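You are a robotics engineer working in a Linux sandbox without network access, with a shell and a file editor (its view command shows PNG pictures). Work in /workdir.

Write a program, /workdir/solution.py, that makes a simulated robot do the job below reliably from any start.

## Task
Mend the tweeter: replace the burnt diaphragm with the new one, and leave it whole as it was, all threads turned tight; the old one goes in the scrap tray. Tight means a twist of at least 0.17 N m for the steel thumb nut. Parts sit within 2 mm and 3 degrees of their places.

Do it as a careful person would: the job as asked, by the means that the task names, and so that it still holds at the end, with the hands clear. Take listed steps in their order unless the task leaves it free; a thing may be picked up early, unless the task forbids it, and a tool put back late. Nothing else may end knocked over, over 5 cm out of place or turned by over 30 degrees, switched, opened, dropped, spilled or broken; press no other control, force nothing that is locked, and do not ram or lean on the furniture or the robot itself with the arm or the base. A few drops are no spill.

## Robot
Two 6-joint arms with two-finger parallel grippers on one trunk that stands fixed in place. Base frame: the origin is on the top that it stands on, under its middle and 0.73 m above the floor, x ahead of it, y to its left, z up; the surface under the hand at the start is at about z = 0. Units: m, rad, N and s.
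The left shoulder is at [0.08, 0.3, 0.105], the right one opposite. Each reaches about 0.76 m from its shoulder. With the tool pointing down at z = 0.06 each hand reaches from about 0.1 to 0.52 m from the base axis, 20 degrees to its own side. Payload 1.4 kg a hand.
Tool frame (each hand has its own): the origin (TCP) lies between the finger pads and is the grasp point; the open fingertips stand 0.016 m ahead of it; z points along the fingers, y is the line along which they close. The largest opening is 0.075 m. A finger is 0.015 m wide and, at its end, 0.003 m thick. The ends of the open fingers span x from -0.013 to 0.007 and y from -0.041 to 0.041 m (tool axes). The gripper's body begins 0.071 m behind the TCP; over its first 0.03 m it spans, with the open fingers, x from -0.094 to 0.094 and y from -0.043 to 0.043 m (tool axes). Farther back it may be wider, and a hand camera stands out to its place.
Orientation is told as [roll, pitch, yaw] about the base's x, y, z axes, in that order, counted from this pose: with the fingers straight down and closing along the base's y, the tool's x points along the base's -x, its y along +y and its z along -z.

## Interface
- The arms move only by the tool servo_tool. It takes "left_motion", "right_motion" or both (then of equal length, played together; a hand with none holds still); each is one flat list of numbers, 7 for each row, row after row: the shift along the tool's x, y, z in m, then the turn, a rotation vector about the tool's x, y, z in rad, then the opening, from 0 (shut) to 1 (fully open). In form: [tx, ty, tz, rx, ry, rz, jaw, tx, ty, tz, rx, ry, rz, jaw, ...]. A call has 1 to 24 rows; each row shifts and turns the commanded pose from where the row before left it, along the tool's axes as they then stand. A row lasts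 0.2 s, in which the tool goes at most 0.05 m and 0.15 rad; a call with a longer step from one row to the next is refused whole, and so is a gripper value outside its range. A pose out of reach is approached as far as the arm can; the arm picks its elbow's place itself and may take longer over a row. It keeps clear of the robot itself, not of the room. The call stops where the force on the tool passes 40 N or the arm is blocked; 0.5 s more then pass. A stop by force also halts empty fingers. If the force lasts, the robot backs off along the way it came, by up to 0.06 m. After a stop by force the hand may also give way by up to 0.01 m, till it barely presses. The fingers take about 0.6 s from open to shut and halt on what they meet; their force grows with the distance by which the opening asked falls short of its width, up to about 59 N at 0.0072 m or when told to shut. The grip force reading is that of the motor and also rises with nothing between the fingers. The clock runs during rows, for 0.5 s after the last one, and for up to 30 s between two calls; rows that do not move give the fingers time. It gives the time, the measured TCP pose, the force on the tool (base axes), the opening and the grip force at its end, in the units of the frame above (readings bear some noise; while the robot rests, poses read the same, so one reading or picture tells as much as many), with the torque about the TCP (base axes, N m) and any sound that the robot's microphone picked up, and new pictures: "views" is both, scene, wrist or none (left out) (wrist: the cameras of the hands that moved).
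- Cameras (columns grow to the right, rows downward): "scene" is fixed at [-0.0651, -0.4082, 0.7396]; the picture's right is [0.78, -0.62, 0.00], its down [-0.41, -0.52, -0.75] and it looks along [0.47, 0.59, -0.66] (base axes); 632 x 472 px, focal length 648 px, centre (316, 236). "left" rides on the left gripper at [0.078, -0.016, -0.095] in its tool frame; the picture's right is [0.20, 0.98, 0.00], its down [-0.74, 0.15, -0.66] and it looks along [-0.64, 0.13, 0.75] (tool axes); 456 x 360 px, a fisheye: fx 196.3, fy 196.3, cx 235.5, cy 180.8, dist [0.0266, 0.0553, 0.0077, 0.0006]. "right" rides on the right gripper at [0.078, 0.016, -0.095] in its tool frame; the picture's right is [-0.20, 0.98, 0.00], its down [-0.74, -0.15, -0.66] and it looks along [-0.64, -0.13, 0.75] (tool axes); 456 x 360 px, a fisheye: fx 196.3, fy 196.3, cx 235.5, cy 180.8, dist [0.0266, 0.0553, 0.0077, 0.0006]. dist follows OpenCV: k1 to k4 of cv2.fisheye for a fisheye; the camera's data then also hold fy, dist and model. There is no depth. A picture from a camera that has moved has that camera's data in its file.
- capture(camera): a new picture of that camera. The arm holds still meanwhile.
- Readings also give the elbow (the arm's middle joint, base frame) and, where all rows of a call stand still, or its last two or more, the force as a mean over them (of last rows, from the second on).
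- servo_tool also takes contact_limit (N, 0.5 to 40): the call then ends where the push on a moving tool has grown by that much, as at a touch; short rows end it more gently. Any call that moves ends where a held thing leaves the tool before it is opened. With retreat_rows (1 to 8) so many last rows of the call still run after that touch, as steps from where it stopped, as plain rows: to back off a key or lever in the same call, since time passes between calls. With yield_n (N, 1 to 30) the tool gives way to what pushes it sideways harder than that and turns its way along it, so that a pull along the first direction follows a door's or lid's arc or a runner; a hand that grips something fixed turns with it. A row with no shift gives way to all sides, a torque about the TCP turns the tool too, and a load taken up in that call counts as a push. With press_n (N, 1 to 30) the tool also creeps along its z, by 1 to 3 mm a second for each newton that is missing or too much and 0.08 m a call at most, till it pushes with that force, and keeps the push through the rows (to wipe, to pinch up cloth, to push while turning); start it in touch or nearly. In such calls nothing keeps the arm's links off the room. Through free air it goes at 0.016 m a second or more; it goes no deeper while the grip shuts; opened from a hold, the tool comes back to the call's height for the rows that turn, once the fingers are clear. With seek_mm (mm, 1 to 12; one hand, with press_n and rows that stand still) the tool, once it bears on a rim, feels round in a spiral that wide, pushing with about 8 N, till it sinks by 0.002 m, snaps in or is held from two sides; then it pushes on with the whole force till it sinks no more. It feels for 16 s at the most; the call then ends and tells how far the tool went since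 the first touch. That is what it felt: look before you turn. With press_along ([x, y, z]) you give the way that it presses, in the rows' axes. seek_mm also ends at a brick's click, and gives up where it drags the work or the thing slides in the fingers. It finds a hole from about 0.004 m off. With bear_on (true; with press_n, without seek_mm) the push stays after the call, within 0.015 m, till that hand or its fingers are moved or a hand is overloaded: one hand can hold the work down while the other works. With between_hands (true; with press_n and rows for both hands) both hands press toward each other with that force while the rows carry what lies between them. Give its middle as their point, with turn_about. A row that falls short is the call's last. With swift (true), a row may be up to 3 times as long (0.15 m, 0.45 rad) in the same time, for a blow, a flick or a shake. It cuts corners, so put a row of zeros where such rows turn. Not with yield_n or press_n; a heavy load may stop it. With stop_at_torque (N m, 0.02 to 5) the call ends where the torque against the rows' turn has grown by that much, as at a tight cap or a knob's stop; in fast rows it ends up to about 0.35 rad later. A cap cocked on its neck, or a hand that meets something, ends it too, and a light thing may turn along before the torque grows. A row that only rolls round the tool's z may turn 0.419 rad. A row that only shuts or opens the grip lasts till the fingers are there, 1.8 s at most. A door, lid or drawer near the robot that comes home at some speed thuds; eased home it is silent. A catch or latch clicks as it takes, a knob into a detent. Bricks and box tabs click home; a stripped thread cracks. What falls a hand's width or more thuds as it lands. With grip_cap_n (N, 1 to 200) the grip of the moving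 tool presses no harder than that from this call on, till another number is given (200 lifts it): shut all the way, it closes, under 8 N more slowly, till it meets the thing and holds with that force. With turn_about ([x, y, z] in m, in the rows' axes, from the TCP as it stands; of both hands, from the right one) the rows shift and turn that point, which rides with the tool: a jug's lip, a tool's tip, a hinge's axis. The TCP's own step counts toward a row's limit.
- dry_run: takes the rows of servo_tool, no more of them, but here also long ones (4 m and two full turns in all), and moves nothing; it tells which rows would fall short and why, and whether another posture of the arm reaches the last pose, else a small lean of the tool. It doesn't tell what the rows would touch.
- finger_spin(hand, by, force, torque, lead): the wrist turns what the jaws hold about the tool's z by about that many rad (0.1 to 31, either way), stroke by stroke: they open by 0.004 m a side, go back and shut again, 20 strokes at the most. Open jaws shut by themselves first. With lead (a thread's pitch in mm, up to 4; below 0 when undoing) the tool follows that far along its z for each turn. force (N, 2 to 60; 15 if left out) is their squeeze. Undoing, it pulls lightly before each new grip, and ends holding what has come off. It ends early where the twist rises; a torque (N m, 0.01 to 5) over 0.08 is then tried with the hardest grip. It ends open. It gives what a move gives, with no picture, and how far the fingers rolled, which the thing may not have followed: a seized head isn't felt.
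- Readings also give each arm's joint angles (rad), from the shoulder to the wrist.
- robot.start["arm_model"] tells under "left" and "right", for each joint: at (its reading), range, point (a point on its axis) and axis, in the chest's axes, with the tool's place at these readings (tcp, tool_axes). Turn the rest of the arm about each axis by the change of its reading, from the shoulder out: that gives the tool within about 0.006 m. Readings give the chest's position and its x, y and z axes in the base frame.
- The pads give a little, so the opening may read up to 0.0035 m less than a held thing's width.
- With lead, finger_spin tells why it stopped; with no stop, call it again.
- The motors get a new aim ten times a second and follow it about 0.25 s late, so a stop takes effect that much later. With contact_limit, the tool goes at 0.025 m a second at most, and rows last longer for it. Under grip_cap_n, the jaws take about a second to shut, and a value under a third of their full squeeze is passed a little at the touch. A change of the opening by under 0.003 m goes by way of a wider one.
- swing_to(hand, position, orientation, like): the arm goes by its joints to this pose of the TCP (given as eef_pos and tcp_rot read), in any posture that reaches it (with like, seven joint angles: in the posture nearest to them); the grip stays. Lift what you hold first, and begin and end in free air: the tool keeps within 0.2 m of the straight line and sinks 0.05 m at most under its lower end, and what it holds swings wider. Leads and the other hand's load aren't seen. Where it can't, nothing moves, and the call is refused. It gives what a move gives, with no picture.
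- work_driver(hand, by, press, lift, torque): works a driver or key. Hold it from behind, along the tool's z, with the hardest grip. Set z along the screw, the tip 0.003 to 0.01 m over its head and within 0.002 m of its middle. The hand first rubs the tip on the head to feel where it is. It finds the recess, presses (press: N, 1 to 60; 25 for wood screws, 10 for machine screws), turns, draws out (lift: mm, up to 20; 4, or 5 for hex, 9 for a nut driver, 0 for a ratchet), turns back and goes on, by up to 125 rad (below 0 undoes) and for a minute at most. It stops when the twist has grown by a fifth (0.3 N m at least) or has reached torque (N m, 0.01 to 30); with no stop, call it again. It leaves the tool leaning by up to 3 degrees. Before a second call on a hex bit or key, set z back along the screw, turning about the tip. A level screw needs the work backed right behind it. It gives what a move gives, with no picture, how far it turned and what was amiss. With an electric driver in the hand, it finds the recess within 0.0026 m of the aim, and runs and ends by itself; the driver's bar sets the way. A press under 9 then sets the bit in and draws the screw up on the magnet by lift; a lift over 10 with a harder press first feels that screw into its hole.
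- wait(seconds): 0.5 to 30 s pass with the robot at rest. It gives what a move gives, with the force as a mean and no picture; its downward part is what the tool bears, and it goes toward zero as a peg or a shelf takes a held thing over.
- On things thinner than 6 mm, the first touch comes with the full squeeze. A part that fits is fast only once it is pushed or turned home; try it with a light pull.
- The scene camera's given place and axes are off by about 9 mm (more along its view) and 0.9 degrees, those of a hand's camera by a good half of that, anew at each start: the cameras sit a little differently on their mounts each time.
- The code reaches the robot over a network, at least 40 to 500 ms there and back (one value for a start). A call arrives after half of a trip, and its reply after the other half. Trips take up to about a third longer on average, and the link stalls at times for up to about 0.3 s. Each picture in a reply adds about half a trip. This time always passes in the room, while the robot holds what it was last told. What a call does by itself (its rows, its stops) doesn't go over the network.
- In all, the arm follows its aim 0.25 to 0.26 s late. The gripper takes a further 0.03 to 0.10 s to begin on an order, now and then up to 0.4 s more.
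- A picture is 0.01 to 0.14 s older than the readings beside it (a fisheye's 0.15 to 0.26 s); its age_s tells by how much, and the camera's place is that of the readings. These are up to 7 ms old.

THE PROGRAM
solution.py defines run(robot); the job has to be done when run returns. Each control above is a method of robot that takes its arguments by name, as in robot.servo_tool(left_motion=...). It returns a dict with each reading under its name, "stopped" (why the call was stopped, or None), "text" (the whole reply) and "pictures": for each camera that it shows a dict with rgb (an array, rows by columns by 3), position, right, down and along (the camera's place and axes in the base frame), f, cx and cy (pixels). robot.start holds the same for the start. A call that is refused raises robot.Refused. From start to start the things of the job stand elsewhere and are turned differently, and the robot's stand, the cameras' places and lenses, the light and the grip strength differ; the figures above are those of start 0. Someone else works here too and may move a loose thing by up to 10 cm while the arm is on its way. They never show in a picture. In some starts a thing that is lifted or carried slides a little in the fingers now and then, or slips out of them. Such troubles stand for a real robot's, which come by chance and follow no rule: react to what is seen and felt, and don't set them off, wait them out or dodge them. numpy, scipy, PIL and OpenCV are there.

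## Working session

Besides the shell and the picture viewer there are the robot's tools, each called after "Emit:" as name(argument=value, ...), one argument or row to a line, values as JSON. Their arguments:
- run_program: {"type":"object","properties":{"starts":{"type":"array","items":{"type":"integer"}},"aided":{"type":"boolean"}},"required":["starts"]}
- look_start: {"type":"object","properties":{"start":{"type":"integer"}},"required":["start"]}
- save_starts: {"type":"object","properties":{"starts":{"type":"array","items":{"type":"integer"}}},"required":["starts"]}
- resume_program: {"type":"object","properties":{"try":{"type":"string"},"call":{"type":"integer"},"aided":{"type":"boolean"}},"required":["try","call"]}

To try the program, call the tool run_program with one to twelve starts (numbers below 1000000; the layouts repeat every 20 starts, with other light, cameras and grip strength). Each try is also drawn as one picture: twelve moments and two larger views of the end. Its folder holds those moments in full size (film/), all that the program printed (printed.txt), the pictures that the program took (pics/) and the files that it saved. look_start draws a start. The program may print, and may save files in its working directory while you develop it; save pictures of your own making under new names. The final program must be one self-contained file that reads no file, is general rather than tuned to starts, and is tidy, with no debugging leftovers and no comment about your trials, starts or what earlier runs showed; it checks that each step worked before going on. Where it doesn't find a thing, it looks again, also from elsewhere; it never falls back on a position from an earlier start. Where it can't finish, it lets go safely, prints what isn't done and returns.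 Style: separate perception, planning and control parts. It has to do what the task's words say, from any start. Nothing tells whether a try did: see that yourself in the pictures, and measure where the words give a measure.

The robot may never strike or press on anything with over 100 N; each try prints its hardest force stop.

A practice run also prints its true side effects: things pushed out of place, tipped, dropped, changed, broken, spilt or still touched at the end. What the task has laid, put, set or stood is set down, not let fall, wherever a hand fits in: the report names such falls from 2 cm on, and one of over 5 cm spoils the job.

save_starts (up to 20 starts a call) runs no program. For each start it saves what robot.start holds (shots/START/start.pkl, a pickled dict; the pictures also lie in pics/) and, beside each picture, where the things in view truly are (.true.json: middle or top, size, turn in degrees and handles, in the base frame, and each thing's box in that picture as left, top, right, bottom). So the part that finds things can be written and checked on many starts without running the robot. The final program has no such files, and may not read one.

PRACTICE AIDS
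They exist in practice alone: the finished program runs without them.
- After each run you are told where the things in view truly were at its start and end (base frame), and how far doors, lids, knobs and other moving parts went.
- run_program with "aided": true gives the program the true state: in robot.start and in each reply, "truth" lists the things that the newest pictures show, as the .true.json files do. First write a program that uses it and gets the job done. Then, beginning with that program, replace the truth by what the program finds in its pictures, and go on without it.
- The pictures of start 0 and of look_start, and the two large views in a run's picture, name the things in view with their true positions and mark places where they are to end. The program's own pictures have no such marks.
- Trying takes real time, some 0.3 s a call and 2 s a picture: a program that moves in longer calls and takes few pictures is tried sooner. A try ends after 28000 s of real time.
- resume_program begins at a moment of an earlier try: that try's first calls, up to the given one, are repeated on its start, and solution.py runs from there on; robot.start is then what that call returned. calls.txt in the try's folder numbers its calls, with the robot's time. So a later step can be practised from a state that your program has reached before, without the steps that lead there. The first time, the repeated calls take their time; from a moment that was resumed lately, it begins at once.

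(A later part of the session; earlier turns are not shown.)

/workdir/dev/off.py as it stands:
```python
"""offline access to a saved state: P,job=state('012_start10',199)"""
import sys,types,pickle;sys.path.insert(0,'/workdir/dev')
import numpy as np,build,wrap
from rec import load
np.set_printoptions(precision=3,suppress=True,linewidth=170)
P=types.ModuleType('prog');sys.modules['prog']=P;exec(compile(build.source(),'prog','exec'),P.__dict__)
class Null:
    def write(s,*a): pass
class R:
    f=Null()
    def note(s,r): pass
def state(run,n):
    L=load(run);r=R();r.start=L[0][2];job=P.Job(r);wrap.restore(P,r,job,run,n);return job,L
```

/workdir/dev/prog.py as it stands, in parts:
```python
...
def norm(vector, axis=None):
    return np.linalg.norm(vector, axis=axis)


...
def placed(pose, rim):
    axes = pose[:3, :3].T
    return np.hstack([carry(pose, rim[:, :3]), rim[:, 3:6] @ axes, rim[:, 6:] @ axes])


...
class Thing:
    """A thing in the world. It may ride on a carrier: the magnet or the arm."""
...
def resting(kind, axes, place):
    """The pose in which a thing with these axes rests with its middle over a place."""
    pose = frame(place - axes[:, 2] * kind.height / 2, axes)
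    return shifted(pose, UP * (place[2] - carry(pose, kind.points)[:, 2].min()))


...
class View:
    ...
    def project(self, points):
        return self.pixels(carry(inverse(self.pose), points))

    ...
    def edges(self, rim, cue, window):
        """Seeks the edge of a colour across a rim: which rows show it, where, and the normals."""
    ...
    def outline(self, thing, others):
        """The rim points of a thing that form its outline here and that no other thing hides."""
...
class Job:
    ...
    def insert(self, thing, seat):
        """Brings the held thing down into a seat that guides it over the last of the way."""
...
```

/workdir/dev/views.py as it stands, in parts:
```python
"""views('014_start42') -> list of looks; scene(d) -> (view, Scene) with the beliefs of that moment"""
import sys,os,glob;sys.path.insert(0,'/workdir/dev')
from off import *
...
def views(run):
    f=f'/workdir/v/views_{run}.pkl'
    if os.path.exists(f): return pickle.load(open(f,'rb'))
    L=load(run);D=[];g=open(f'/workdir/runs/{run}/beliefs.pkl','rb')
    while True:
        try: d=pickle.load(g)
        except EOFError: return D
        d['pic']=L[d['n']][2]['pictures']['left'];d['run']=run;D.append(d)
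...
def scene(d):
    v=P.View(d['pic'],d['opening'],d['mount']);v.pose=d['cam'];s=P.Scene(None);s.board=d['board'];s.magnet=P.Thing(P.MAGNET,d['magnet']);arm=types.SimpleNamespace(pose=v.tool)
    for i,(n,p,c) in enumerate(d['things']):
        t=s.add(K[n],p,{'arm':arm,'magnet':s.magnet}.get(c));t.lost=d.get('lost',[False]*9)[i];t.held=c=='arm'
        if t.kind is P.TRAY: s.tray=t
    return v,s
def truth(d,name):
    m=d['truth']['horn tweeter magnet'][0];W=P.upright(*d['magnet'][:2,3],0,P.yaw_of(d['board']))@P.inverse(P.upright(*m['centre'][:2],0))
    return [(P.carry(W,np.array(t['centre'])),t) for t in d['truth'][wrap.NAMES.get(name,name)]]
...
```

Emit:
run_program(
  starts=[80,81,82],
  aided=true,
)

```text
start 80: the program ran to its end; ended at 898 s after 461 calls; force stops 0; side effects: none; picture: runs/019_start80/film.png
truly, at the start (base frame, m): new diaphragm middle [0.337, 0.199, 0.02], turned 57.0 degrees; rear cover middle [0.367, 0.065, 0.069], turned -90.0 degrees; steel thumb nut middle [0.41, 0.065, 0.089], turned -90.0 degrees; steel thumb nut middle [0.346, 0.102, 0.089], turned -90.0 degrees; steel thumb nut middle [0.346, 0.028, 0.089], turned -90.0 degrees; scrap tray top [0.387, -0.145, 0.015], turned -90.0 degrees; scrap tray middle [0.387, -0.145, 0.023], turned -90.0 degrees; horn tweeter magnet middle [0.367, 0.065, 0.049], turned -90.0 degrees; repair board middle [0.357, 0.065, 0.006], turned -90.0 degrees; tweeter leaflet middle [0.643, 0.049, 0.133], turned -91.0 degrees; flight case left latch middle [0.488, -0.617, -0.015], turned to 0.0 degrees (shut 0.0, open 70.0)
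truly, at the end (base frame, m): new diaphragm middle [0.366, 0.065, 0.056], turned -8.0 degrees; yellow damper cap middle [0.367, 0.065, 0.065], turned 171.0 degrees; rear cover middle [0.344, 0.31, 0.033], turned -3.0 degrees; steel thumb nut middle [0.265, 0.13, 0.024], turned -19.0 degrees; steel thumb nut middle [0.425, 0.168, 0.024], turned -178.0 degrees; steel thumb nut middle [0.258, 0.019, 0.024], turned -39.0 degrees; burnt diaphragm middle [0.385, -0.144, 0.024], turned -120.0 degrees; scrap tray top [0.387, -0.145, 0.015], turned -90.0 degrees; scrap tray middle [0.387, -0.145, 0.023], turned -90.0 degrees; horn tweeter magnet middle [0.367, 0.065, 0.049], turned -90.0 degrees; repair board middle [0.357, 0.065, 0.006], turned -90.0 degrees; flight case left latch middle [0.488, -0.617, -0.015], turned to 0.0 degrees (shut 0.0, open 70.0); tweeter leaflet middle [0.643, 0.049, 0.133], turned -91.0 degrees
truly, parts that move: flight case left latch turns from 0 (shut) to 70 (open) degrees: 0 at the start, 0 to 0 on the way, 0 at the end
rear cover: the arm was stopped on its way
rear cover: the way leads out of the arm's reach
rear cover: the way leads out of the arm's reach
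rear cover: the way leads out of the arm's reach
rear cover: the way leads out of the arm's reach
rear cover: the way leads out of the arm's reach
rear cover: the way leads out of the arm's reach
rear cover: the way leads out of the arm's reach
Given up: the way leads out of the arm's reach. Not done: the damper cap is not in its place; the rear cover is not in its place; the thumb nut is not screwed on tight; the thumb nut is not screwed on tight; the thumb nut is not screwed on tight.
The hand could not be drawn clear: the way leads out of the arm's reach.

start 81: the program ran to its end; ended at 1453 s after 648 calls; force stops 0; side effects: none; picture: runs/019_start81/film.png
truly, at the start (base frame, m): new diaphragm middle [0.389, 0.327, 0.02], turned 105.0 degrees; rear cover middle [0.367, 0.065, 0.069], turned -90.0 degrees; steel thumb nut middle [0.41, 0.065, 0.089], turned -90.0 degrees; steel thumb nut middle [0.346, 0.102, 0.089], turned -90.0 degrees; steel thumb nut middle [0.346, 0.028, 0.089], turned -90.0 degrees; scrap tray top [0.387, -0.145, 0.015], turned -90.0 degrees; scrap tray middle [0.387, -0.145, 0.023], turned -90.0 degrees; horn tweeter magnet middle [0.367, 0.065, 0.049], turned -90.0 degrees; repair board middle [0.357, 0.065, 0.006], turned -90.0 degrees; tweeter leaflet middle [0.65, 0.06, 0.133], turned -93.0 degrees; flight case left latch middle [0.488, -0.617, -0.015], turned to 0.0 degrees (shut 0.0, open 70.0); cable reeler crank middle [0.306, 0.68, 0.312], turned to 0.0 degrees (shut 0.0, open 360.0)
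truly, at the end (base frame, m): new diaphragm middle [0.367, 0.065, 0.056], turned -74.0 degrees; yellow damper cap middle [0.368, 0.065, 0.065], turned -91.0 degrees; rear cover middle [0.376, 0.208, 0.033], turned -145.0 degrees; steel thumb nut middle [0.257, 0.019, 0.024], turned -111.0 degrees; steel thumb nut middle [0.268, 0.129, 0.024], turned -171.0 degrees; steel thumb nut middle [0.296, -0.033, 0.024], turned -98.0 degrees; burnt diaphragm middle [0.382, -0.146, 0.024], turned -90.0 degrees; scrap tray top [0.387, -0.145, 0.015], turned -90.0 degrees; horn tweeter magnet middle [0.367, 0.065, 0.049], turned -90.0 degrees; repair board middle [0.357, 0.065, 0.006], turned -90.0 degrees; scrap tray middle [0.387, -0.145, 0.023], turned -90.0 degrees; flight case left latch middle [0.488, -0.617, -0.015], turned to 0.0 degrees (shut 0.0, open 70.0); tweeter leaflet middle [0.65, 0.06, 0.133], turned -93.0 degrees
truly, parts that move: flight case left latch turns from 0 (shut) to 70 (open) degrees: 0 at the start, 0 to 0 on the way, 0 at the end; cable reeler crank turns from 0 (shut) to 360 (open) degrees: 0 at the start, 0 to 0 on the way, 0 at the end
damper cap: the damper cap is not where it was
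damper cap: its place is out of reach
damper cap: its place is out of reach
damper cap: its place is out of reach
damper cap: its place is out of reach
damper cap: its place is out of reach
damper cap: its place is out of reach
damper cap: its place is out of reach
damper cap: its place is out of reach
damper cap: its place is out of reach
damper cap: its place is out of reach
damper cap: its place is out of reach
damper cap: its place is out of reach
damper cap: its place is out of reach
damper cap: its place is out of reach
Given up: too many steps had to be done again. Not done: the rear cover is not in its place; the thumb nut is not screwed on tight; the thumb nut is not screwed on tight; the thumb nut is not screwed on tight.

start 82: the program ran to its end; ended at 1501 s after 769 calls; force stops 0; side effects: none; picture: runs/019_start82/film.png
truly, at the start (base frame, m): new diaphragm middle [0.379, 0.266, 0.02], turned -56.0 degrees; rear cover middle [0.367, 0.065, 0.069], turned -90.0 degrees; steel thumb nut middle [0.41, 0.065, 0.089], turned -90.0 degrees; steel thumb nut middle [0.346, 0.102, 0.089], turned -90.0 degrees; steel thumb nut middle [0.346, 0.028, 0.089], turned -90.0 degrees; scrap tray top [0.387, -0.145, 0.015], turned -90.0 degrees; scrap tray middle [0.387, -0.145, 0.023], turned -90.0 degrees; horn tweeter magnet middle [0.367, 0.065, 0.049], turned -90.0 degrees; repair board middle [0.357, 0.065, 0.006], turned -90.0 degrees; tweeter leaflet middle [0.636, 0.164, 0.133], turned -91.0 degrees; flight case left latch middle [0.488, -0.617, -0.015], turned to 0.0 degrees (shut 0.0, open 70.0); cable reeler crank middle [0.306, 0.68, 0.312], turned to 0.0 degrees (shut 0.0, open 360.0)
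truly, at the end (base frame, m): new diaphragm middle [0.367, 0.064, 0.056], turned -47.0 degrees; yellow damper cap middle [0.368, 0.065, 0.065], turned 12.0 degrees; rear cover middle [0.438, 0.236, 0.033], turned 47.0 degrees; steel thumb nut middle [0.258, 0.021, 0.024], turned -168.0 degrees; steel thumb nut middle [0.299, -0.03, 0.024], turned -149.0 degrees; steel thumb nut middle [0.267, 0.129, 0.024], turned -126.0 degrees; burnt diaphragm middle [0.383, -0.145, 0.024], turned -105.0 degrees; scrap tray top [0.387, -0.145, 0.015], turned -90.0 degrees; horn tweeter magnet middle [0.367, 0.065, 0.049], turned -90.0 degrees; repair board middle [0.357, 0.065, 0.006], turned -90.0 degrees; tweeter leaflet middle [0.636, 0.164, 0.133], turned -91.0 degrees; scrap tray middle [0.387, -0.145, 0.023], turned -90.0 degrees; flight case left latch middle [0.488, -0.617, -0.015], turned to 0.0 degrees (shut 0.0, open 70.0)
truly, parts that move: flight case left latch turns from 0 (shut) to 70 (open) degrees: 0 at the start, 0 to 0 on the way, 0 at the end; cable reeler crank turns from 0 (shut) to 360 (open) degrees: 0 at the start, 0 to 0 on the way, 0 at the end
```

```bash
cd /workdir && cat > dev/brief.sh <<'E'
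#!/bin/bash
# brief.sh RUN FROM : the main lines of a run's summary from a pattern on
sed -n "/${2:-flipping}/,\$p" /workdir/runs/$1/sum.txt | grep -v "WEAK\| loc \| held \| descend\|stroke\|gauge\|sits True\|wiggle\|inserted" | sed 's/ diaphragm//;s/damper //;s/rear //;s/thumb //' | cut -c1-${3:-115}
E
chmod +x dev/brief.sh; dev/brief.sh 019_start80 | head -64
```

```text
@169 flipping new
== #169 t386 put_aside new at 344 185 29
#182 taken o0.0537 g15.3 yaw-0.25 lean0.19 e[-0.3 0.8 -0.4] z23
#184 press 0.9 -0.3 -0.2 e[0.3 -0.5 -0.1] z11
#193 ident new guess 251 179 29 0.91 axis -0.00 0.00 1.00 e[-0.0 0.6 -0.2] z11
== #193 t424 put_aside new at 251 181 29
#204 taken o0.0546 g22.3 yaw0.53 lean-0.70 e[0.7 -0.6 -0.2] z21
#206 press 0.1 0.5 -1.4 e[-0.2 -1.9 -1.3] z6 TILT88
@210 FLIPPED new 180
#216 ident new guess 224 196 11 0.87 axis 0.00 -0.00 -1.00 e[-0.4 -0.1 0.2] z11 TILT180
== #216 t464 put_aside new at 219 198 29
#228 taken o0.0551 g27.5 yaw-2.09 lean-0.70 e[-0.6 0.3 0.4] z22 TILT180
#231 press -1.3 1.3 -1.1 e[-0.6 -1.3 -1.1] z1 TILT92
#239 ident new guess 241 207 39 0.90 axis 0.89 0.45 0.01 e[-0.4 0.6 -1.5] z2 TILT90
== #239 t510 put_aside new at 240 211 37
#250 taken o0.0554 g27.4 yaw0.46 lean-0.40 e[-0.2 1.0 -1.3] z12 TILT90
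#252 press 0.6 -0.3 -2.0 e[1.3 -0.0 -1.8] z8 TILT19
#260 ident new guess 246 209 11 0.97 axis 0.00 0.00 1.00 e[-0.2 0.4 -0.4] z11
== #260 t545 put_in new at 246 209 11
#273 taken o0.0543 g21.9 yaw-0.51 lean0.11 e[1.1 0.4 -0.4] z23
@288 flipping cap
== #288 t577 put_aside cap at 250 -70 23
#299 taken o0.0542 g28.4 yaw-1.04 lean0.19 e[-1.0 1.0 -0.2] z18
#301 press -1.7 0.7 -0.3 e[0.2 -1.3 0.0] z12
#310 ident cap guess 248 180 24 1.00 axis -0.00 0.00 1.00 e[-0.4 0.1 0.0] z11
== #310 t616 put_aside cap at 247 181 23
#321 taken o0.0555 g35.5 yaw0.53 lean-0.70 e[-0.6 -0.4 0.4] z22
#323 press 1.3 0.2 -0.4 e[-0.6 -1.2 -1.9] z8 TILT88
@327 FLIPPED cap 180
#333 ident cap guess 212 192 11 0.69 axis 0.00 -0.00 -1.00 e[0.6 0.2 -0.1] z11 TILT180
== #333 t656 put_aside cap at 221 190 23
#348 taken o0.0542 g28.5 yaw-2.10 lean-0.70 e[0.1 1.0 -2.6] z26 TILT179
#351 press 1.6 -1.3 -2.1 e[0.7 -0.6 -2.4] z2 TILT91
#359 ident cap guess 246 205 39 0.96 axis 0.89 0.46 -0.01 e[-0.3 0.4 -0.4] z3 TILT90
== #359 t707 put_aside cap at 244 206 40
#371 taken o0.0548 g40.0 yaw0.49 lean-0.40 e[-0.9 0.0 -0.2] z15 TILT90
#373 press 1.8 0.5 -0.9 e[-1.0 -1.1 -1.3] z8 TILT22
#381 ident cap guess 250 207 11 1.00 axis -0.00 0.00 1.00 e[0.3 -0.3 -0.2] z11
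== #381 t746 put_in cap at 248 208 11
#392 taken o0.0553 g39.8 yaw-0.51 lean0.11 e[0.3 -0.0 -0.2] z21
@406 flipping cover
#419 press -0.3 -0.9 -8.2 e[1.4 -2.7 0.3] z9 TILT111 dy-29.1
@423 FLIPPED cover 180
#429 ident cover guess 439 343 87 1.05 axis -0.00 0.00 -1.00 e[-0.4 0.1 -0.3] z11 TILT180 dy29.4
== #429 t827 put_aside cover at 385 310 55
#440 taken o0.0054 g59.6 yaw-1.30 lean-0.46 e[2.8 -2.2 4.4] z7 TILT174 dy25.4
#443 press 8.8 -3.4 11.5 e[10.9 0.9 11.5] z-12 TILT107 dy54.4
#446 STOP out of reach
!! #446 cover: the arm was stopped on its way 
!! #448 cover: the way leads out of the arm's reach 
!! #450 cover: the way leads out of the arm's reach 
!! #452 cover: the way leads out of the arm's reach 
!! #454 cover: the way leads out of the arm's reach 
!! #456 cover: the way leads out of the arm's reach 
!! #458 cover: the way leads out of the arm's reach 
!! #460 cover: the way leads out of the arm's reach 
!! #461 Given up: the way leads out of the arm's reach. Not done: the cap is not in its place; the cover is not in 
!! #461 The hand could not be drawn clear: the way leads out of the arm's reach. 
END #461 t898 cpu152
```

```bash
cd /workdir && grep -A1 "^#44[0-8] " runs/019_start80/log.txt | grep -v "^--" | cut -c1-260 | head -24; dev/brief.sh 019_start81 "flipping cap" | head -5;  dev/brief.sh 019_start81 "flipping damper" 110 | head -44
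```

```text
#440 servo  t847.9 w4 o0.0054 g59.6 F[-0.4, -0.3, -3.3] T[0.04, 0.03, 0.02]  
     at 333.9 296.2 70.7 yaw -1.30 lag 1.4 1.2 5.6 e[2.8 -2.2 4.4] z7 TILT174 dy25.4
#441 servo  t855.2 w11 o0.0024 g58.7 F[1.5, 1.0, 0.7] T[-0.08, 0.14, -0.12]  
#442 servo  t857.2 w3 o0.0024 g58.7 F[0.0, 0.4, -0.5] T[-0.01, 0.07, -0.03]  
     at 296.8 203.8 84.7 yaw 0.42 lag 3.7 2.6 3.2 e[-1.1 -0.4 16.6] z-11 TILT109 dy-58.2
#443 servo  t859.0 w4 o0.0026 g58.6 F[-2.3, -2.8, 6.2] T[0.21, 0.26, 0.13]  
     at 309.3 203.0 78.9 yaw 0.44 lag -5.1 6.1 -13.5 e[10.9 0.9 11.5] z-12 TILT107 dy54.4
#444 servo  t860.3 w3 o0.0164 g0.1 F[0.3, -1.4, 1.8] T[0.03, -0.03, 0.06]  
     at 305.9 207.5 70.8 yaw 0.44 lag -1.7 1.6 -5.4 
#445 servo  t862.0 w2 o0.0164 g0.2 F[0.7, 1.5, -0.6] T[-0.01, 0.04, 0.0]  
     at 276.4 197.3 76.9 yaw 0.45 lag 1.4 -0.6 1.8 
#446 servo  t865.0 w3 o0.0164 g0.1 F[-1.3, 0.7, -0.7] T[0.01, 0.06, 0.0]  left hand out of reach, approached as far as the arm can: row 7 (row 7: joint 6 at its end (1 is at the shoulder); short by 0.012 m and 0.07 rad)
     at 275.4 201.4 225.4 yaw 0.37 lag 0.0 0.0 0.0 
#447 servo  t866.0 w1 o0.0164 g0.0 F[-0.9, 0.3, -0.4] T[0.0, 0.05, -0.02]  
     at 275.9 200.0 225.2 yaw 0.37 lag -0.5 1.4 0.1 
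@294 flipping cap
== #294 t574 put_aside cap at 426 179 23
#308 taken o0.0545 g31.8 yaw-0.27 lean0.19 e[-1.0 1.6 0.2] z22
#310 press -0.1 0.4 0.4 e[-0.8 2.2 -0.5] z12 TILT3
#319 ident cap guess 445 281 24 0.98 axis 0.04 -0.00 1.00 e[-0.9 -0.3 2.9] z11
== #319 t613 put_aside cap at 446 279 26
#334 taken o0.0554 g36.2 yaw-1.36 lean-0.68 e[-0.8 0.1 1.0] z22
#336 press -0.7 -1.0 0.4 e[-1.4 0.9 -1.1] z4 TILT91
@340 FLIPPED cap 180
#346 ident cap guess 229 103 11 0.94 axis 0.00 -0.00 -1.00 e[-1.6 -0.3 0.0] z11 TILT180
== #346 t660 put_aside cap at 227 103 23
#358 taken o0.0554 g45.1 yaw-2.11 lean0.19 e[-0.8 1.3 0.6] z21 TILT179
#360 press 0.3 -0.2 0.5 e[-1.0 3.0 0.5] z13 TILT180
#368 ident cap guess 446 280 25 1.00 axis 0.01 -0.02 -1.00 e[-0.6 0.6 2.8] z11 TILT180
== #368 t702 put_aside cap at 446 279 26
#380 taken o0.0542 g33.0 yaw-1.51 lean-0.70 e[-0.3 0.2 3.6] z19 TILT180
#382 press 0.2 -0.0 0.2 e[-1.1 4.2 -0.3] z1 TILT91
#390 ident cap guess 235 77 39 0.82 axis 0.22 -0.51 -0.83 e[-0.4 0.6 1.0] z5 TILT145
== #390 t750 put_aside cap at 238 46 38
#402 taken o0.056 g57.4 yaw-1.02 lean0.19 e[-0.9 2.2 1.6] z16 TILT146
#404 press -0.8 -0.3 2.7 e[1.0 2.7 2.3] z8 TILT165
#412 ident cap guess 445 312 29 1.00 axis 0.00 -0.00 -1.00 e[0.2 1.1 -0.0] z11 TILT180
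== #412 t793 put_aside cap at 443 306 23
#423 taken o0.055 g35.9 yaw-1.58 lean-0.71 e[-0.2 1.7 0.0] z17 TILT179
#425 press -1.2 -0.0 0.2 e[-2.3 -0.1 -2.3] z3 TILT91
#433 ident cap guess 233 77 39 0.96 axis 0.09 -1.00 0.01 e[-0.3 0.0 0.4] z2 TILT90
== #433 t837 put_aside cap at 230 77 39
#444 taken o0.0547 g34.1 yaw-1.48 lean-0.12 e[-0.5 0.9 0.4] z10 TILT91
#446 press -0.5 -1.6 0.9 e[-3.6 3.3 -3.8] z9 TILT35
#454 ident cap guess 231 -78 11 1.00 axis -0.00 0.00 1.00 e[-0.6 -0.2 -0.2] z11
== #454 t880 put_in cap at 231 -77 11
!! #456 cap: the damper cap is not where it was 
#462 ident cap guess 233 -172 11 1.00 axis -0.00 0.00 1.00 e[-0.2 -0.4 -0.2] z11
== #462 t902 put_in new at 360 62 47
== #464 t910 put_in cap at 229 -168 11
!! #464 cap: its place is out of reach 
#472 ident cap guess 230 -173 11 1.00 axis -0.00 0.00 1.00 e[-0.1 -0.6 -0.1] z11
== #472 t937 put_in new at 360 62 47
== #474 t945 put_in cap at 229 -169 11
!! #474 cap: its place is out of reach 
#482 ident cap guess 230 -173 11 1.00 axis -0.00 0.00 1.00 e[-0.0 -0.5 -0.0] z11
== #482 t971 put_in new at 360 62 47
== #484 t979 put_in cap at 229 -168 11
!! #484 cap: its place is out of reach 
```

```bash
cd /workdir && dev/brief.sh 019_start81 "FLIPPED new" 110 | head -14; echo;  dev/brief.sh 019_start82 "FLIPPED new" 110 | grep -v "press\|ident" | head -70
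```

```text
@262 FLIPPED new 0
#268 ident new guess 448 252 11 0.81 axis -0.00 0.00 1.00 e[-0.4 -0.0 -0.1] z11
== #268 t545 put_in new at 448 251 11
#279 taken o0.0536 g16.1 yaw0.52 lean0.09 e[-0.2 -0.3 -0.4] z19
@294 flipping cap
== #294 t574 put_aside cap at 426 179 23
#308 taken o0.0545 g31.8 yaw-0.27 lean0.19 e[-1.0 1.6 0.2] z22
#310 press -0.1 0.4 0.4 e[-0.8 2.2 -0.5] z12 TILT3
#319 ident cap guess 445 281 24 0.98 axis 0.04 -0.00 1.00 e[-0.9 -0.3 2.9] z11
== #319 t613 put_aside cap at 446 279 26
#334 taken o0.0554 g36.2 yaw-1.36 lean-0.68 e[-0.8 0.1 1.0] z22
#336 press -0.7 -1.0 0.4 e[-1.4 0.9 -1.1] z4 TILT91
@340 FLIPPED cap 180
#346 ident cap guess 229 103 11 0.94 axis 0.00 -0.00 -1.00 e[-1.6 -0.3 0.0] z11 TILT180

@235 FLIPPED new 180
== #241 t510 put_aside new at 353 234 29
#255 taken o0.0544 g12.0 yaw-0.23 lean0.20 e[-0.6 0.6 -0.1] z23 TILT180
== #265 t551 put_aside new at 297 197 29
#280 taken o0.0547 g14.3 yaw-2.06 lean-0.70 e[-0.6 0.0 0.3] z23 TILT180
== #291 t602 put_aside new at 292 220 38
#302 taken o0.0554 g20.8 yaw0.62 lean-0.41 e[-1.0 -0.8 -1.5] z10 TILT91
== #312 t640 put_in new at 352 228 11
#323 taken o0.0536 g14.7 yaw-0.23 lean0.08 e[-0.2 0.2 -1.2] z20
@337 flipping cap
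== #337 t670 put_aside cap at 461 176 23
#351 taken o0.0544 g20.3 yaw-0.23 lean0.20 e[-1.0 1.0 -0.0] z23
== #362 t712 put_aside cap at 443 294 26
#375 taken o0.0548 g26.0 yaw-1.78 lean-0.70 e[0.0 0.4 2.0] z18
@382 FLIPPED cap 180
== #388 t764 put_aside cap at 326 243 25
#401 taken o0.0562 g31.9 yaw-1.30 lean0.20 e[-1.1 1.4 1.5] z22 TILT180
== #411 t806 put_aside cap at 443 295 27
#424 taken o0.0558 g31.5 yaw-1.71 lean-0.70 e[0.1 -0.5 4.8] z20 TILT179
== #435 t856 put_aside cap at 390 274 26
#449 taken o0.0555 g31.2 yaw-0.63 lean0.20 e[-1.7 2.5 1.3] z23 TILT179
== #459 t898 put_aside cap at 442 293 27
#474 taken o0.0557 g31.3 yaw-1.73 lean-0.70 e[-0.2 -0.2 3.5] z20 TILT179
== #485 t951 put_aside cap at 389 276 26
#499 taken o0.0559 g31.6 yaw-0.72 lean0.19 e[-2.2 3.0 2.7] z21 TILT179
== #509 t994 put_aside cap at 382 322 26
#522 taken o0.0544 g24.8 yaw-1.31 lean-0.70 e[-0.8 0.7 3.4] z20 TILT179
== #533 t1042 put_aside cap at 327 251 24
#546 taken o0.0557 g30.4 yaw-1.06 lean0.19 e[-0.6 2.4 1.3] z22 TILT179
== #556 t1082 put_aside cap at 444 294 27
#570 taken o0.0547 g20.3 yaw-1.77 lean-0.70 e[0.3 -1.3 5.0] z21 TILT180
== #581 t1134 put_aside cap at 394 269 25
#595 taken o0.0545 g22.3 yaw0.73 lean0.19 e[-0.8 0.2 1.8] z21 TILT180
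== #605 t1178 put_aside cap at 380 324 26
#617 taken o0.0556 g31.1 yaw-1.27 lean-0.71 e[-0.7 0.3 3.5] z21 TILT180
== #628 t1226 put_aside cap at 328 247 24
#641 taken o0.0556 g31.4 yaw-0.24 lean0.19 e[-0.3 1.2 1.2] z22 TILT179
== #651 t1266 put_aside cap at 382 324 26
#664 taken o0.0546 g26.2 yaw-1.32 lean-0.71 e[-0.1 0.2 3.4] z21 TILT180
== #675 t1316 put_aside cap at 293 228 39
#686 taken o0.0552 g30.7 yaw0.59 lean-0.41 e[-0.8 -0.8 0.5] z19 TILT90
== #696 t1356 put_in cap at 354 227 11
#707 taken o0.0558 g31.1 yaw-0.23 lean0.11 e[-0.5 0.6 0.1] z20
@721 flipping cover
@738 FLIPPED cover 180
== #744 t1434 put_aside cover at 374 203 55
#757 taken o0.0056 g52.8 yaw1.34 lean-0.45 e[0.5 0.8 1.0] z15 TILT178 dy-46.2
== #768 t1488 put_aside cover at 431 243 55
TIME UP
END #769 t1501 cpu276
```

```bash
cd /workdir && dev/brief.sh 019_start82 "FLIPPED damper" 110 | grep -A2 "lean-0.7" | grep -v "^--" | head -21; dev/brief.sh 019_start82 "FLIPPED rear" 110; grep -A1 "^#42[5-9] " runs/019_start82/log.txt | grep " at " | cut -c1-200; cat > /tmp/a.py <<'E'
import sys;sys.path.insert(0,'/workdir/dev')
from views import *
for run,ns in (('019_start82',(386,388,409,411,457,459,507,509)),('019_start80',(331,333)),('019_start81',(344,346,366,368)),('017_start89',(156,158))):
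    V=views(run)
    for n in ns:
        d=[d for d in V if d['n']==n]
        if not d: continue
        v,s=scene(d[0]);tc,x=truth(d[0],'damper cap')[0];t=P.Thing(P.TOPPLED_CAP,P.resting(P.CAP,P.UPSIDE_DOWN,np.r_[tc[:2],0.011]))
        o=v.outline(t,[]);rim=P.placed(t.pose,o);sh,found,nm=v.edges(rim,v.cues['dark'],4)
        off=((found-v.project(rim[sh,:3]))*nm).sum(1);A=np.c_[nm,np.ones(len(nm))];c=np.linalg.lstsq(A,off,rcond=None)[0];sc=v.focal/P.norm(tc-v.eye)/1000
        print(run[-2:],n,x['tilt'],len(o),sh.sum(),'excess px %.2f mm %.2f rms %.2f'%(c[2],c[2]/sc,np.std(off-A@c)))
E
python3 /tmp/a.py
```

```text
#424 taken o0.0558 g31.5 yaw-1.71 lean-0.70 e[0.1 -0.5 4.8] z20 TILT179
#427 press 0.2 1.1 1.6 e[-4.9 -2.9 0.2] z6 TILT91
#435 ident cap guess 350 257 39 0.96 axis 0.07 0.01 -1.00 e[-1.9 0.6 2.8] z11 TILT180
#474 taken o0.0557 g31.3 yaw-1.73 lean-0.70 e[-0.2 -0.2 3.5] z20 TILT179
#477 press 0.4 1.3 1.2 e[-4.7 -2.5 0.8] z4 TILT91
#485 ident cap guess 350 257 38 0.96 axis 0.07 0.01 -1.00 e[-1.1 0.5 2.9] z11 TILT180
#522 taken o0.0544 g24.8 yaw-1.31 lean-0.70 e[-0.8 0.7 3.4] z20 TILT179
#525 press 1.6 1.5 0.5 e[-4.4 -2.2 0.2] z1 TILT91
#533 ident cap guess 293 225 38 0.86 axis 0.08 -0.04 -1.00 e[-1.2 -0.4 1.8] z11 TILT180
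#570 taken o0.0547 g20.3 yaw-1.77 lean-0.70 e[0.3 -1.3 5.0] z21 TILT180
#573 press 1.3 1.4 1.0 e[-5.6 -1.4 0.6] z1 TILT91
#581 ident cap guess 351 257 39 0.93 axis 0.10 0.04 -0.99 e[-1.5 0.1 2.2] z11 TILT180
#617 taken o0.0556 g31.1 yaw-1.27 lean-0.71 e[-0.7 0.3 3.5] z21 TILT180
#620 press 0.2 1.4 0.9 e[-3.8 -3.2 0.6] z3 TILT94
#628 ident cap guess 291 225 39 0.85 axis 0.09 -0.01 -1.00 e[-1.7 0.0 1.7] z11 TILT180
#664 taken o0.0546 g26.2 yaw-1.32 lean-0.71 e[-0.1 0.2 3.4] z21 TILT180
#667 press 0.3 0.6 -0.1 e[-4.7 -2.1 -0.5] z10 TILT91
#675 ident cap guess 291 224 38 0.93 axis 0.83 0.56 0.00 e[-0.3 0.5 -0.6] z10 TILT90
@738 FLIPPED cover 180
#744 ident cover guess 431 238 87 0.99 axis -0.00 -0.00 -1.00 e[-0.6 0.2 -0.4] z11 TILT180 dy-45.1
== #744 t1434 put_aside cover at 374 203 55
#757 taken o0.0056 g52.8 yaw1.34 lean-0.45 e[0.5 0.8 1.0] z15 TILT178 dy-46.2
#760 press 10.2 0.8 -1.6 e[1.6 1.4 1.2] z-10 TILT89 dy-31.5
#768 ident cover guess 344 220 66 0.81 axis -0.00 -0.00 -1.00 e[-0.3 -0.2 -0.2] z11 TILT180 dy-18.3
== #768 t1488 put_aside cover at 431 243 55
TIME UP
END #769 t1501 cpu276
     at 344.5 261.3 66.1 yaw 0.39 lag 0.4 -7.0 0.4 e[-5.3 -3.1 0.9] z24 TILT92
     at 345.1 255.4 47.3 yaw 0.40 lag 0.2 -8.0 -3.6 e[-4.9 -2.9 0.2] z6 TILT91
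     at 345.6 255.3 44.8 yaw 0.40 lag -0.4 -8.0 -1.1 
     at 344.7 254.7 85.9 yaw 0.40 lag 0.5 -7.3 4.5 
82 386 180 45 45 excess px 0.92 mm 0.88 rms 0.11
82 388 180 46 46 excess px 0.81 mm 0.74 rms 0.20
82 409 180 46 46 excess px 0.90 mm 0.89 rms 0.14
82 411 180 45 45 excess px 0.79 mm 0.73 rms 0.17
82 457 180 46 46 excess px 0.85 mm 0.83 rms 0.13
82 459 180 46 46 excess px 0.76 mm 0.70 rms 0.23
82 507 180 45 45 excess px 0.90 mm 0.88 rms 0.18
82 509 180 46 46 excess px 0.84 mm 0.79 rms 0.19
80 331 180 45 30 excess px 0.58 mm 0.56 rms 0.19
80 333 180 46 31 excess px 0.52 mm 0.49 rms 0.12
81 344 180 46 43 excess px 0.59 mm 0.55 rms 0.16
81 346 180 45 41 excess px 0.70 mm 0.64 rms 0.13
81 366 180 46 46 excess px 0.62 mm 0.59 rms 0.13
81 368 180 46 46 excess px 0.68 mm 0.62 rms 0.18
89 156 180 46 46 excess px 0.81 mm 0.87 rms 0.22
89 158 180 46 46 excess px 0.82 mm 0.86 rms 0.22
```

```bash
cd /workdir && wc -l src/*.py && cat src/a_geometry.py src/b_things.py
```

```text
   159 src/a_geometry.py
   207 src/b_things.py
   814 src/c_perception.py
   337 src/d_planning.py
   123 src/e_control.py
   474 src/f_job.py
  2114 total
import cv2
import numpy as np
from scipy import ndimage
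from scipy.spatial import ConvexHull
from scipy.spatial.transform import Rotation

UP = np.array([0.0, 0.0, 1.0])
UPSIDE_DOWN = np.diag([-1.0, 1.0, -1.0])


class Trouble(Exception):
    """A step did not work out."""


def turn(vector):
    """Rotation matrix of a rotation vector."""
    return cv2.Rodrigues(np.asarray(vector, float))[0]


def turn_vector(matrix):
    """Rotation vector of a rotation matrix."""
    return Rotation.from_matrix(matrix).as_rotvec()


def frame(position=(0, 0, 0), axes=None):
    """Homogeneous matrix of a place and its axes."""
    result = np.eye(4)
    result[:3, 3] = position
    if axes is not None:
        u, _, v = np.linalg.svd(axes)
        result[:3, :3] = u @ v
    return result


def inverse(pose):
    result = np.eye(4)
    result[:3, :3] = pose[:3, :3].T
    result[:3, 3] = -pose[:3, :3].T @ pose[:3, 3]
    return result


def carry(pose, points):
    """Points given in the frame `pose`, told in the outer frame."""
    return np.asarray(points) @ pose[:3, :3].T + pose[:3, 3]


def shifted(pose, shift):
    result = pose.copy()
    result[:3, 3] += shift
    return result


def upright(x, y, z, yaw=0.0):
    return frame((x, y, z), turn(UP * yaw))


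def gap(target, pose):
    """Shift and rotation vector, in the outer frame, that lead from pose to target."""
    return np.r_[target[:3, 3] - pose[:3, 3], turn_vector(target[:3, :3] @ pose[:3, :3].T)]


def nudged(pose, step):
    """The pose after a step as `gap` tells it."""
    result = shifted(pose, step[:3])
    result[:3, :3] = turn(step[3:]) @ pose[:3, :3]
    return result


def hand_pose(position, yaw, lean=0.0):
    """Tool pose with the fingers down; `lean` tips them away from the camera's side."""
    return frame(position, turn(UP * yaw) @ turn((0, -lean, 0)) @ UPSIDE_DOWN)


def hand_yaw(pose):
    return np.arctan2(-pose[0, 1], pose[1, 1])


def hand_lean(pose):
    return np.arctan2(pose[:3, 2] @ heading(hand_yaw(pose)), -pose[2, 2])


def yaw_of(pose):
    return np.arctan2(pose[1, 0], pose[0, 0])


def between(start, end, pace, turn_pace):
    """Even steps from one pose to another, the latter included."""
    step = gap(end, start)
    count = int(np.ceil(max(norm(step[:3]) / pace, norm(step[3:]) / turn_pace, 1)))
    return [nudged(start, step * i / count) for i in range(1, count + 1)]


def heading(angle):
    return np.array([np.cos(angle), np.sin(angle), 0.0])


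def wrap(angle, period=2 * np.pi):
    return (angle + period / 2) % period - period / 2


def norm(vector, axis=None):
    return np.linalg.norm(vector, axis=axis)


def apart(place, other):
    """Distance as seen from above."""
    return norm(np.asarray(place)[..., :2] - np.asarray(other)[..., :2], -1)


class Linkage:
    """The arm's nominal kinematics, over its six real joints."""

    def __init__(self, start, side):
        model = start["arm_model"][side]
        chest = frame(start["chest position"], np.array(start["chest axes"]).T)
        self.used = [i for i, axis in enumerate(model["axis"]) if norm(axis) > 0.5]
        self.home = np.array(model["at"])[self.used]
        self.limits = np.array(model["range"])[self.used]
        self.limits[2, 0] = max(self.limits[2, 0], 0.5)  # A stretched elbow spoils the force reading.
        self.points = carry(chest, np.array(model["point"])[self.used])
        axes = np.array(model["axis"])[self.used] @ chest[:3, :3].T
        self.axes = axes / norm(axes, 1)[:, None]
        self.tool = chest @ frame(model["tcp"], np.array(model["tool_axes"]).T)

    def chain(self, joints):
        """Tool pose, and a point on and the direction of each joint's axis."""
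        pose, points, axes = np.eye(4), [], []
        for point, axis, angle in zip(self.points, self.axes, joints - self.home):
            points.append(carry(pose, point))
            axes.append(pose[:3, :3] @ axis)
            step = np.eye(4)
            step[:3, :3] = turn(axis * angle)
            step[:3, 3] = point - step[:3, :3] @ point
            pose = pose @ step
        return pose @ self.tool, np.array(points), np.array(axes)

    def solve(self, target, joints, low=-np.inf, high=np.inf):
        """Joint angles near `joints` that give the target pose, and how far they miss it.

        Where the bounds do not allow the pose, its turn gives way rather than its place.
        """
        joints, weights = np.clip(joints, low, high), np.repeat((1.0, 0.03), 3)
        for _ in range(40):
            pose, points, axes = self.chain(joints)
            error = gap(target, pose) * weights
            slopes = np.hstack([np.cross(axes, pose[:3, 3] - points), axes]) * weights
            free = np.ones(6, bool)
            for _ in range(3):
                used = slopes * free[:, None]
                step = np.linalg.solve(used @ used.T + 1e-7 * np.eye(6), used @ error)
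                free &= ~((joints <= low) & (step < 0) | (joints >= high) & (step > 0))
            if np.abs(step).max() < 1e-6:
                break
            joints = np.clip(joints + step * min(1.0, 0.3 / np.abs(step).max()), low, high)
        return joints, norm(error)

    def bearing(self, position):
        """The direction in which the arm stretches to reach a place."""
        return np.arctan2(position[1] - self.points[0][1], position[0] - self.points[0][0])


# ---------------------------------------------------------------------------------------------
# What is known of the things: sizes in metres, each from its foot
# ---------------------------------------------------------------------------------------------

class Solid:
    """A convex body. `rim` rows hold a point, its outward normal and the rim's direction."""

    def __init__(self, corners, rim=()):
        self.corners = np.asarray(corners, float)
        self.planes = np.unique(ConvexHull(self.corners).equations.round(9), axis=0)
        self.rim = np.reshape(rim, (-1, 9))

    def distance(self, points):
        return (points @ self.planes[:, :3].T + self.planes[:, 3]).max(axis=-1)

    def meet(self, eye, rays):
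        """After how many of their lengths rays from the eye enter the body, and its normal there."""
        slope = rays @ self.planes[:, :3].T
        slope = np.where(np.abs(slope) < 1e-12, 1e-12, slope)
        meeting = -(self.planes[:, :3] @ eye + self.planes[:, 3]) / slope
        entries = np.where(slope < 0, meeting, 0)
        entry, leaving = entries.max(-1), np.where(slope > 0, meeting, np.inf).min(-1)
        return np.where(entry < leaving, entry, np.inf), self.planes[entries.argmax(-1), :3]

    def crossed(self, eye, rays):
        return np.isfinite(self.meet(eye, rays)[0])


def circle(radius, z, centre=(0, 0)):
    count = max(16, int(radius * 1500))
    angles = np.arange(count) * 2 * np.pi / count
    outward = np.c_[np.cos(angles), np.sin(angles), np.zeros(count)]
    return np.hstack([np.r_[centre, z] + radius * outward, outward, np.cross(UP, outward)])


def rectangle(half, z, corner):
    rows = []
    for quarter in range(4):
        outward = heading(quarter * np.pi / 2)
        along = np.cross(UP, outward)
        reach = half[1 - quarter % 2] - corner
        rows += [np.r_[outward * half[quarter % 2] + along * step + UP * z, outward, along]
                 for step in np.linspace(-reach, reach, int(reach / 0.004))]
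    return np.array(rows)


def drum(radius, low, high, centre=(0, 0)):
    rim = np.vstack([circle(radius, low, centre), circle(radius, high, centre)])
    return Solid(rim[:, :3], rim)


def block(x_range, y_range, z_range, rim=()):
    return Solid([(x, y, z) for x in x_range for y in y_range for z in z_range], rim)


def placed(pose, rim):
    axes = pose[:3, :3].T
    return np.hstack([carry(pose, rim[:, :3]), rim[:, 3:6] @ axes, rim[:, 6:] @ axes])


class Kind:
    """A sort of thing: its bodies, those that show its colour, and how the fingers take it.

    `grip` holds the fingertips' height over its foot, and how far beyond the TCP its axis crosses
    the middle of the pads. `leans` lists the hand's leans that suit it, the best first. `waist` is
    the height of the middle of its widest part. `sign` holds radius and height of an edge that
    shows on one of its two faces only.
    """

    def __init__(self, name, solids, colour=None, coloured=None, width=0.0, grip=None, leans=(),
                 sign=None):
        self.name, self.solids, self.colour, self.sign = name, solids, colour, sign
        self.coloured = solids if coloured is None else coloured
        self.width, self.grip, self.leans = width, grip, leans
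        self.outline = np.vstack([np.zeros((0, 9))] + [solid.rim for solid in self.coloured])
        self.points = np.vstack([solid.rim[:, :3] for solid in solids])
        self.radius = norm(self.points[:, :2], 1).max()
        self.height = self.points[:, 2].max()
        self.waist = solids[0].corners[:, 2].mean()


class Thing:
    """A thing in the world. It may ride on a carrier: the magnet or the arm."""

    def __init__(self, kind, pose, carrier=None):
        self.kind, self.lost = kind, False
        self.put(pose, carrier)

    def put(self, pose, carrier=None):
        self.carrier = carrier
        self.local = pose if carrier is None else inverse(carrier.pose) @ pose

    @property
    def pose(self):
        return self.local if self.carrier is None else self.carrier.pose @ self.local

    @property
    def foot(self):
        return self.pose[:3, 3]

    @property
    def axis(self):
        return self.pose[:3, 2]

    @property
    def points(self):
        return carry(self.pose, self.kind.points)

    @property
    def bottom(self):
        return self.points[:, 2].min()

    @property
    def top(self):
        return self.points[:, 2].max()

    @property
    def middle(self):
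        return carry(self.pose, UP * self.kind.height / 2)

    @property
    def toppled(self):
        return self.axis[2] < 0.6

    @property
    def upturned(self):
        return self.axis[2] < -0.6

    @property
    def astray(self):
        """Whether it is loose, but does not stand flat on the board."""
        return self.carrier is None and (self.axis[2] < 0.995 or self.foot[2] > BOARD_TOP + 0.003)

    def contains(self, point):
        point = carry(inverse(self.pose), point)
        return any(solid.distance(point) < 0 for solid in self.kind.solids)

    def depth(self, eye, points, solids=None):
        """Where lines of sight from the eye meet the thing: 1 is at the points themselves."""
        back = inverse(self.pose)
        eye, points = carry(back, eye), carry(back, points)
        return np.min([solid.meet(eye, points - eye)[0] for solid in solids or self.kind.solids], 0)

    def crossed(self, eye, points, solids=None):
        return np.isfinite(self.depth(eye, points, solids))


def resting(kind, axes, place):
    """The pose in which a thing with these axes rests with its middle over a place."""
    pose = frame(place - axes[:, 2] * kind.height / 2, axes)
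    return shifted(pose, UP * (place[2] - carry(pose, kind.points)[:, 2].min()))


BOARD_TOP = 0.011
BOARD_HALF = np.array([0.1626, 0.368])
BOARD_CORNER = 0.04
BOARD_RIM = rectangle(BOARD_HALF, 0.0, BOARD_CORNER)

PLATE_TOP = 0.036
CAP_SEAT = 0.048
COVER_TOP = 0.029
COVER_WALL = 0.004
STUD_TOP = 0.0763
STUD_ANGLES = np.arange(3) * 2 * np.pi / 3
STUD_PLACES = np.array([0.043 * heading(angle) for angle in STUD_ANGLES])
THREAD_PITCH = 0.0008
THREAD_LENGTH = 0.0048
TRAY_HALF = np.array([0.06, 0.048])
TRAY_WALL = 0.004
POLE_HEIGHT = 0.005

MAGNET_BODY = [drum(0.056, 0.006, 0.027), drum(0.053, 0.027, PLATE_TOP)]
STUDS = [drum(0.0026, PLATE_TOP, STUD_TOP, place[:2]) for place in STUD_PLACES]
MAGNET = Kind("magnet", MAGNET_BODY + STUDS, "dark", MAGNET_BODY)
COVER = Kind("rear cover", [drum(0.055, 0, COVER_TOP), drum(0.015, COVER_TOP, 0.044)], "dark",
             width=0.030, grip=(0.031, 0.009), leans=(0.25, 0.32), sign=(0.055 - COVER_WALL, 0))
NUT = Kind("thumb nut", [drum(0.0123, 0.013, 0.0248), drum(0.0063, 0.003, 0.013),
                         drum(0.0085, 0, 0.003)], coloured=[],
           width=0.0245, grip=(0.0045, 0.0), leans=(0.22, 0.3, 0.1, 0.45, -0.1))
CAP = Kind("damper cap", [drum(0.0275, 0, 0.0115)], "yellow", [drum(0.0277, 0.0092, 0.0107)],
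           width=0.055, grip=(0.0028, 0.011), leans=(0.12, 0.2), sign=(0.02, 0))
TOPPLED_CAP = Kind(CAP.name, CAP.solids, "dark")
DIAPHRAGM_BODY = [drum(0.028, 0.0003, 0.012), drum(0.021, 0.012, 0.018)]
NEW = Kind("new diaphragm", DIAPHRAGM_BODY, "red",
           width=0.056, grip=(0.003, 0.011), leans=(0.1, 0.17), sign=(0.021, 0.018))
BURNT = Kind("burnt diaphragm", DIAPHRAGM_BODY, "brown",
             width=0.056, grip=(0.003, 0.011), leans=(0.15, 0.22))
TRAY = Kind("scrap tray",
            [block((-0.06, 0.06), (-0.048, 0.048), (0, 0.024),
                   np.vstack([rectangle(TRAY_HALF, z, 0.008) for z in (0, 0.024)]))], "yellow")

MAX_OPENING = 0.075
FINGERTIP = np.array([0.0038, 0.0022, 0.016])
FINGER = np.array([(0.006, -0.001, 0.018), (0.006, 0.005, 0.018), (-0.008, -0.001, 0.018),
                   (-0.008, 0.005, 0.018), (0.007, -0.001, -0.06), (0.005, 0.026, -0.052),
                   (-0.08, -0.001, -0.06), (-0.08, 0.026, -0.052), (0.005, 0.026, -0.075),
                   (0.005, -0.001, -0.075)])
PALM = block((-0.1, 0), (-0.066, 0.066), (-0.3, -0.064))
CAMERA = block((0.06, 0.098), (-0.036, 0.004), (-0.115, -0.08))
WRIST = drum(0.085, -0.22, -0.14)
HAND_CORNERS = np.vstack([FINGER[:4] * (1, 0, 1), (-0.097, 0, -0.068), CAMERA.corners])


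def fingers(opening):
    return [Solid((FINGER + (0, opening / 2, 0)) * (1, side, 1)) for side in (1, -1)]
```

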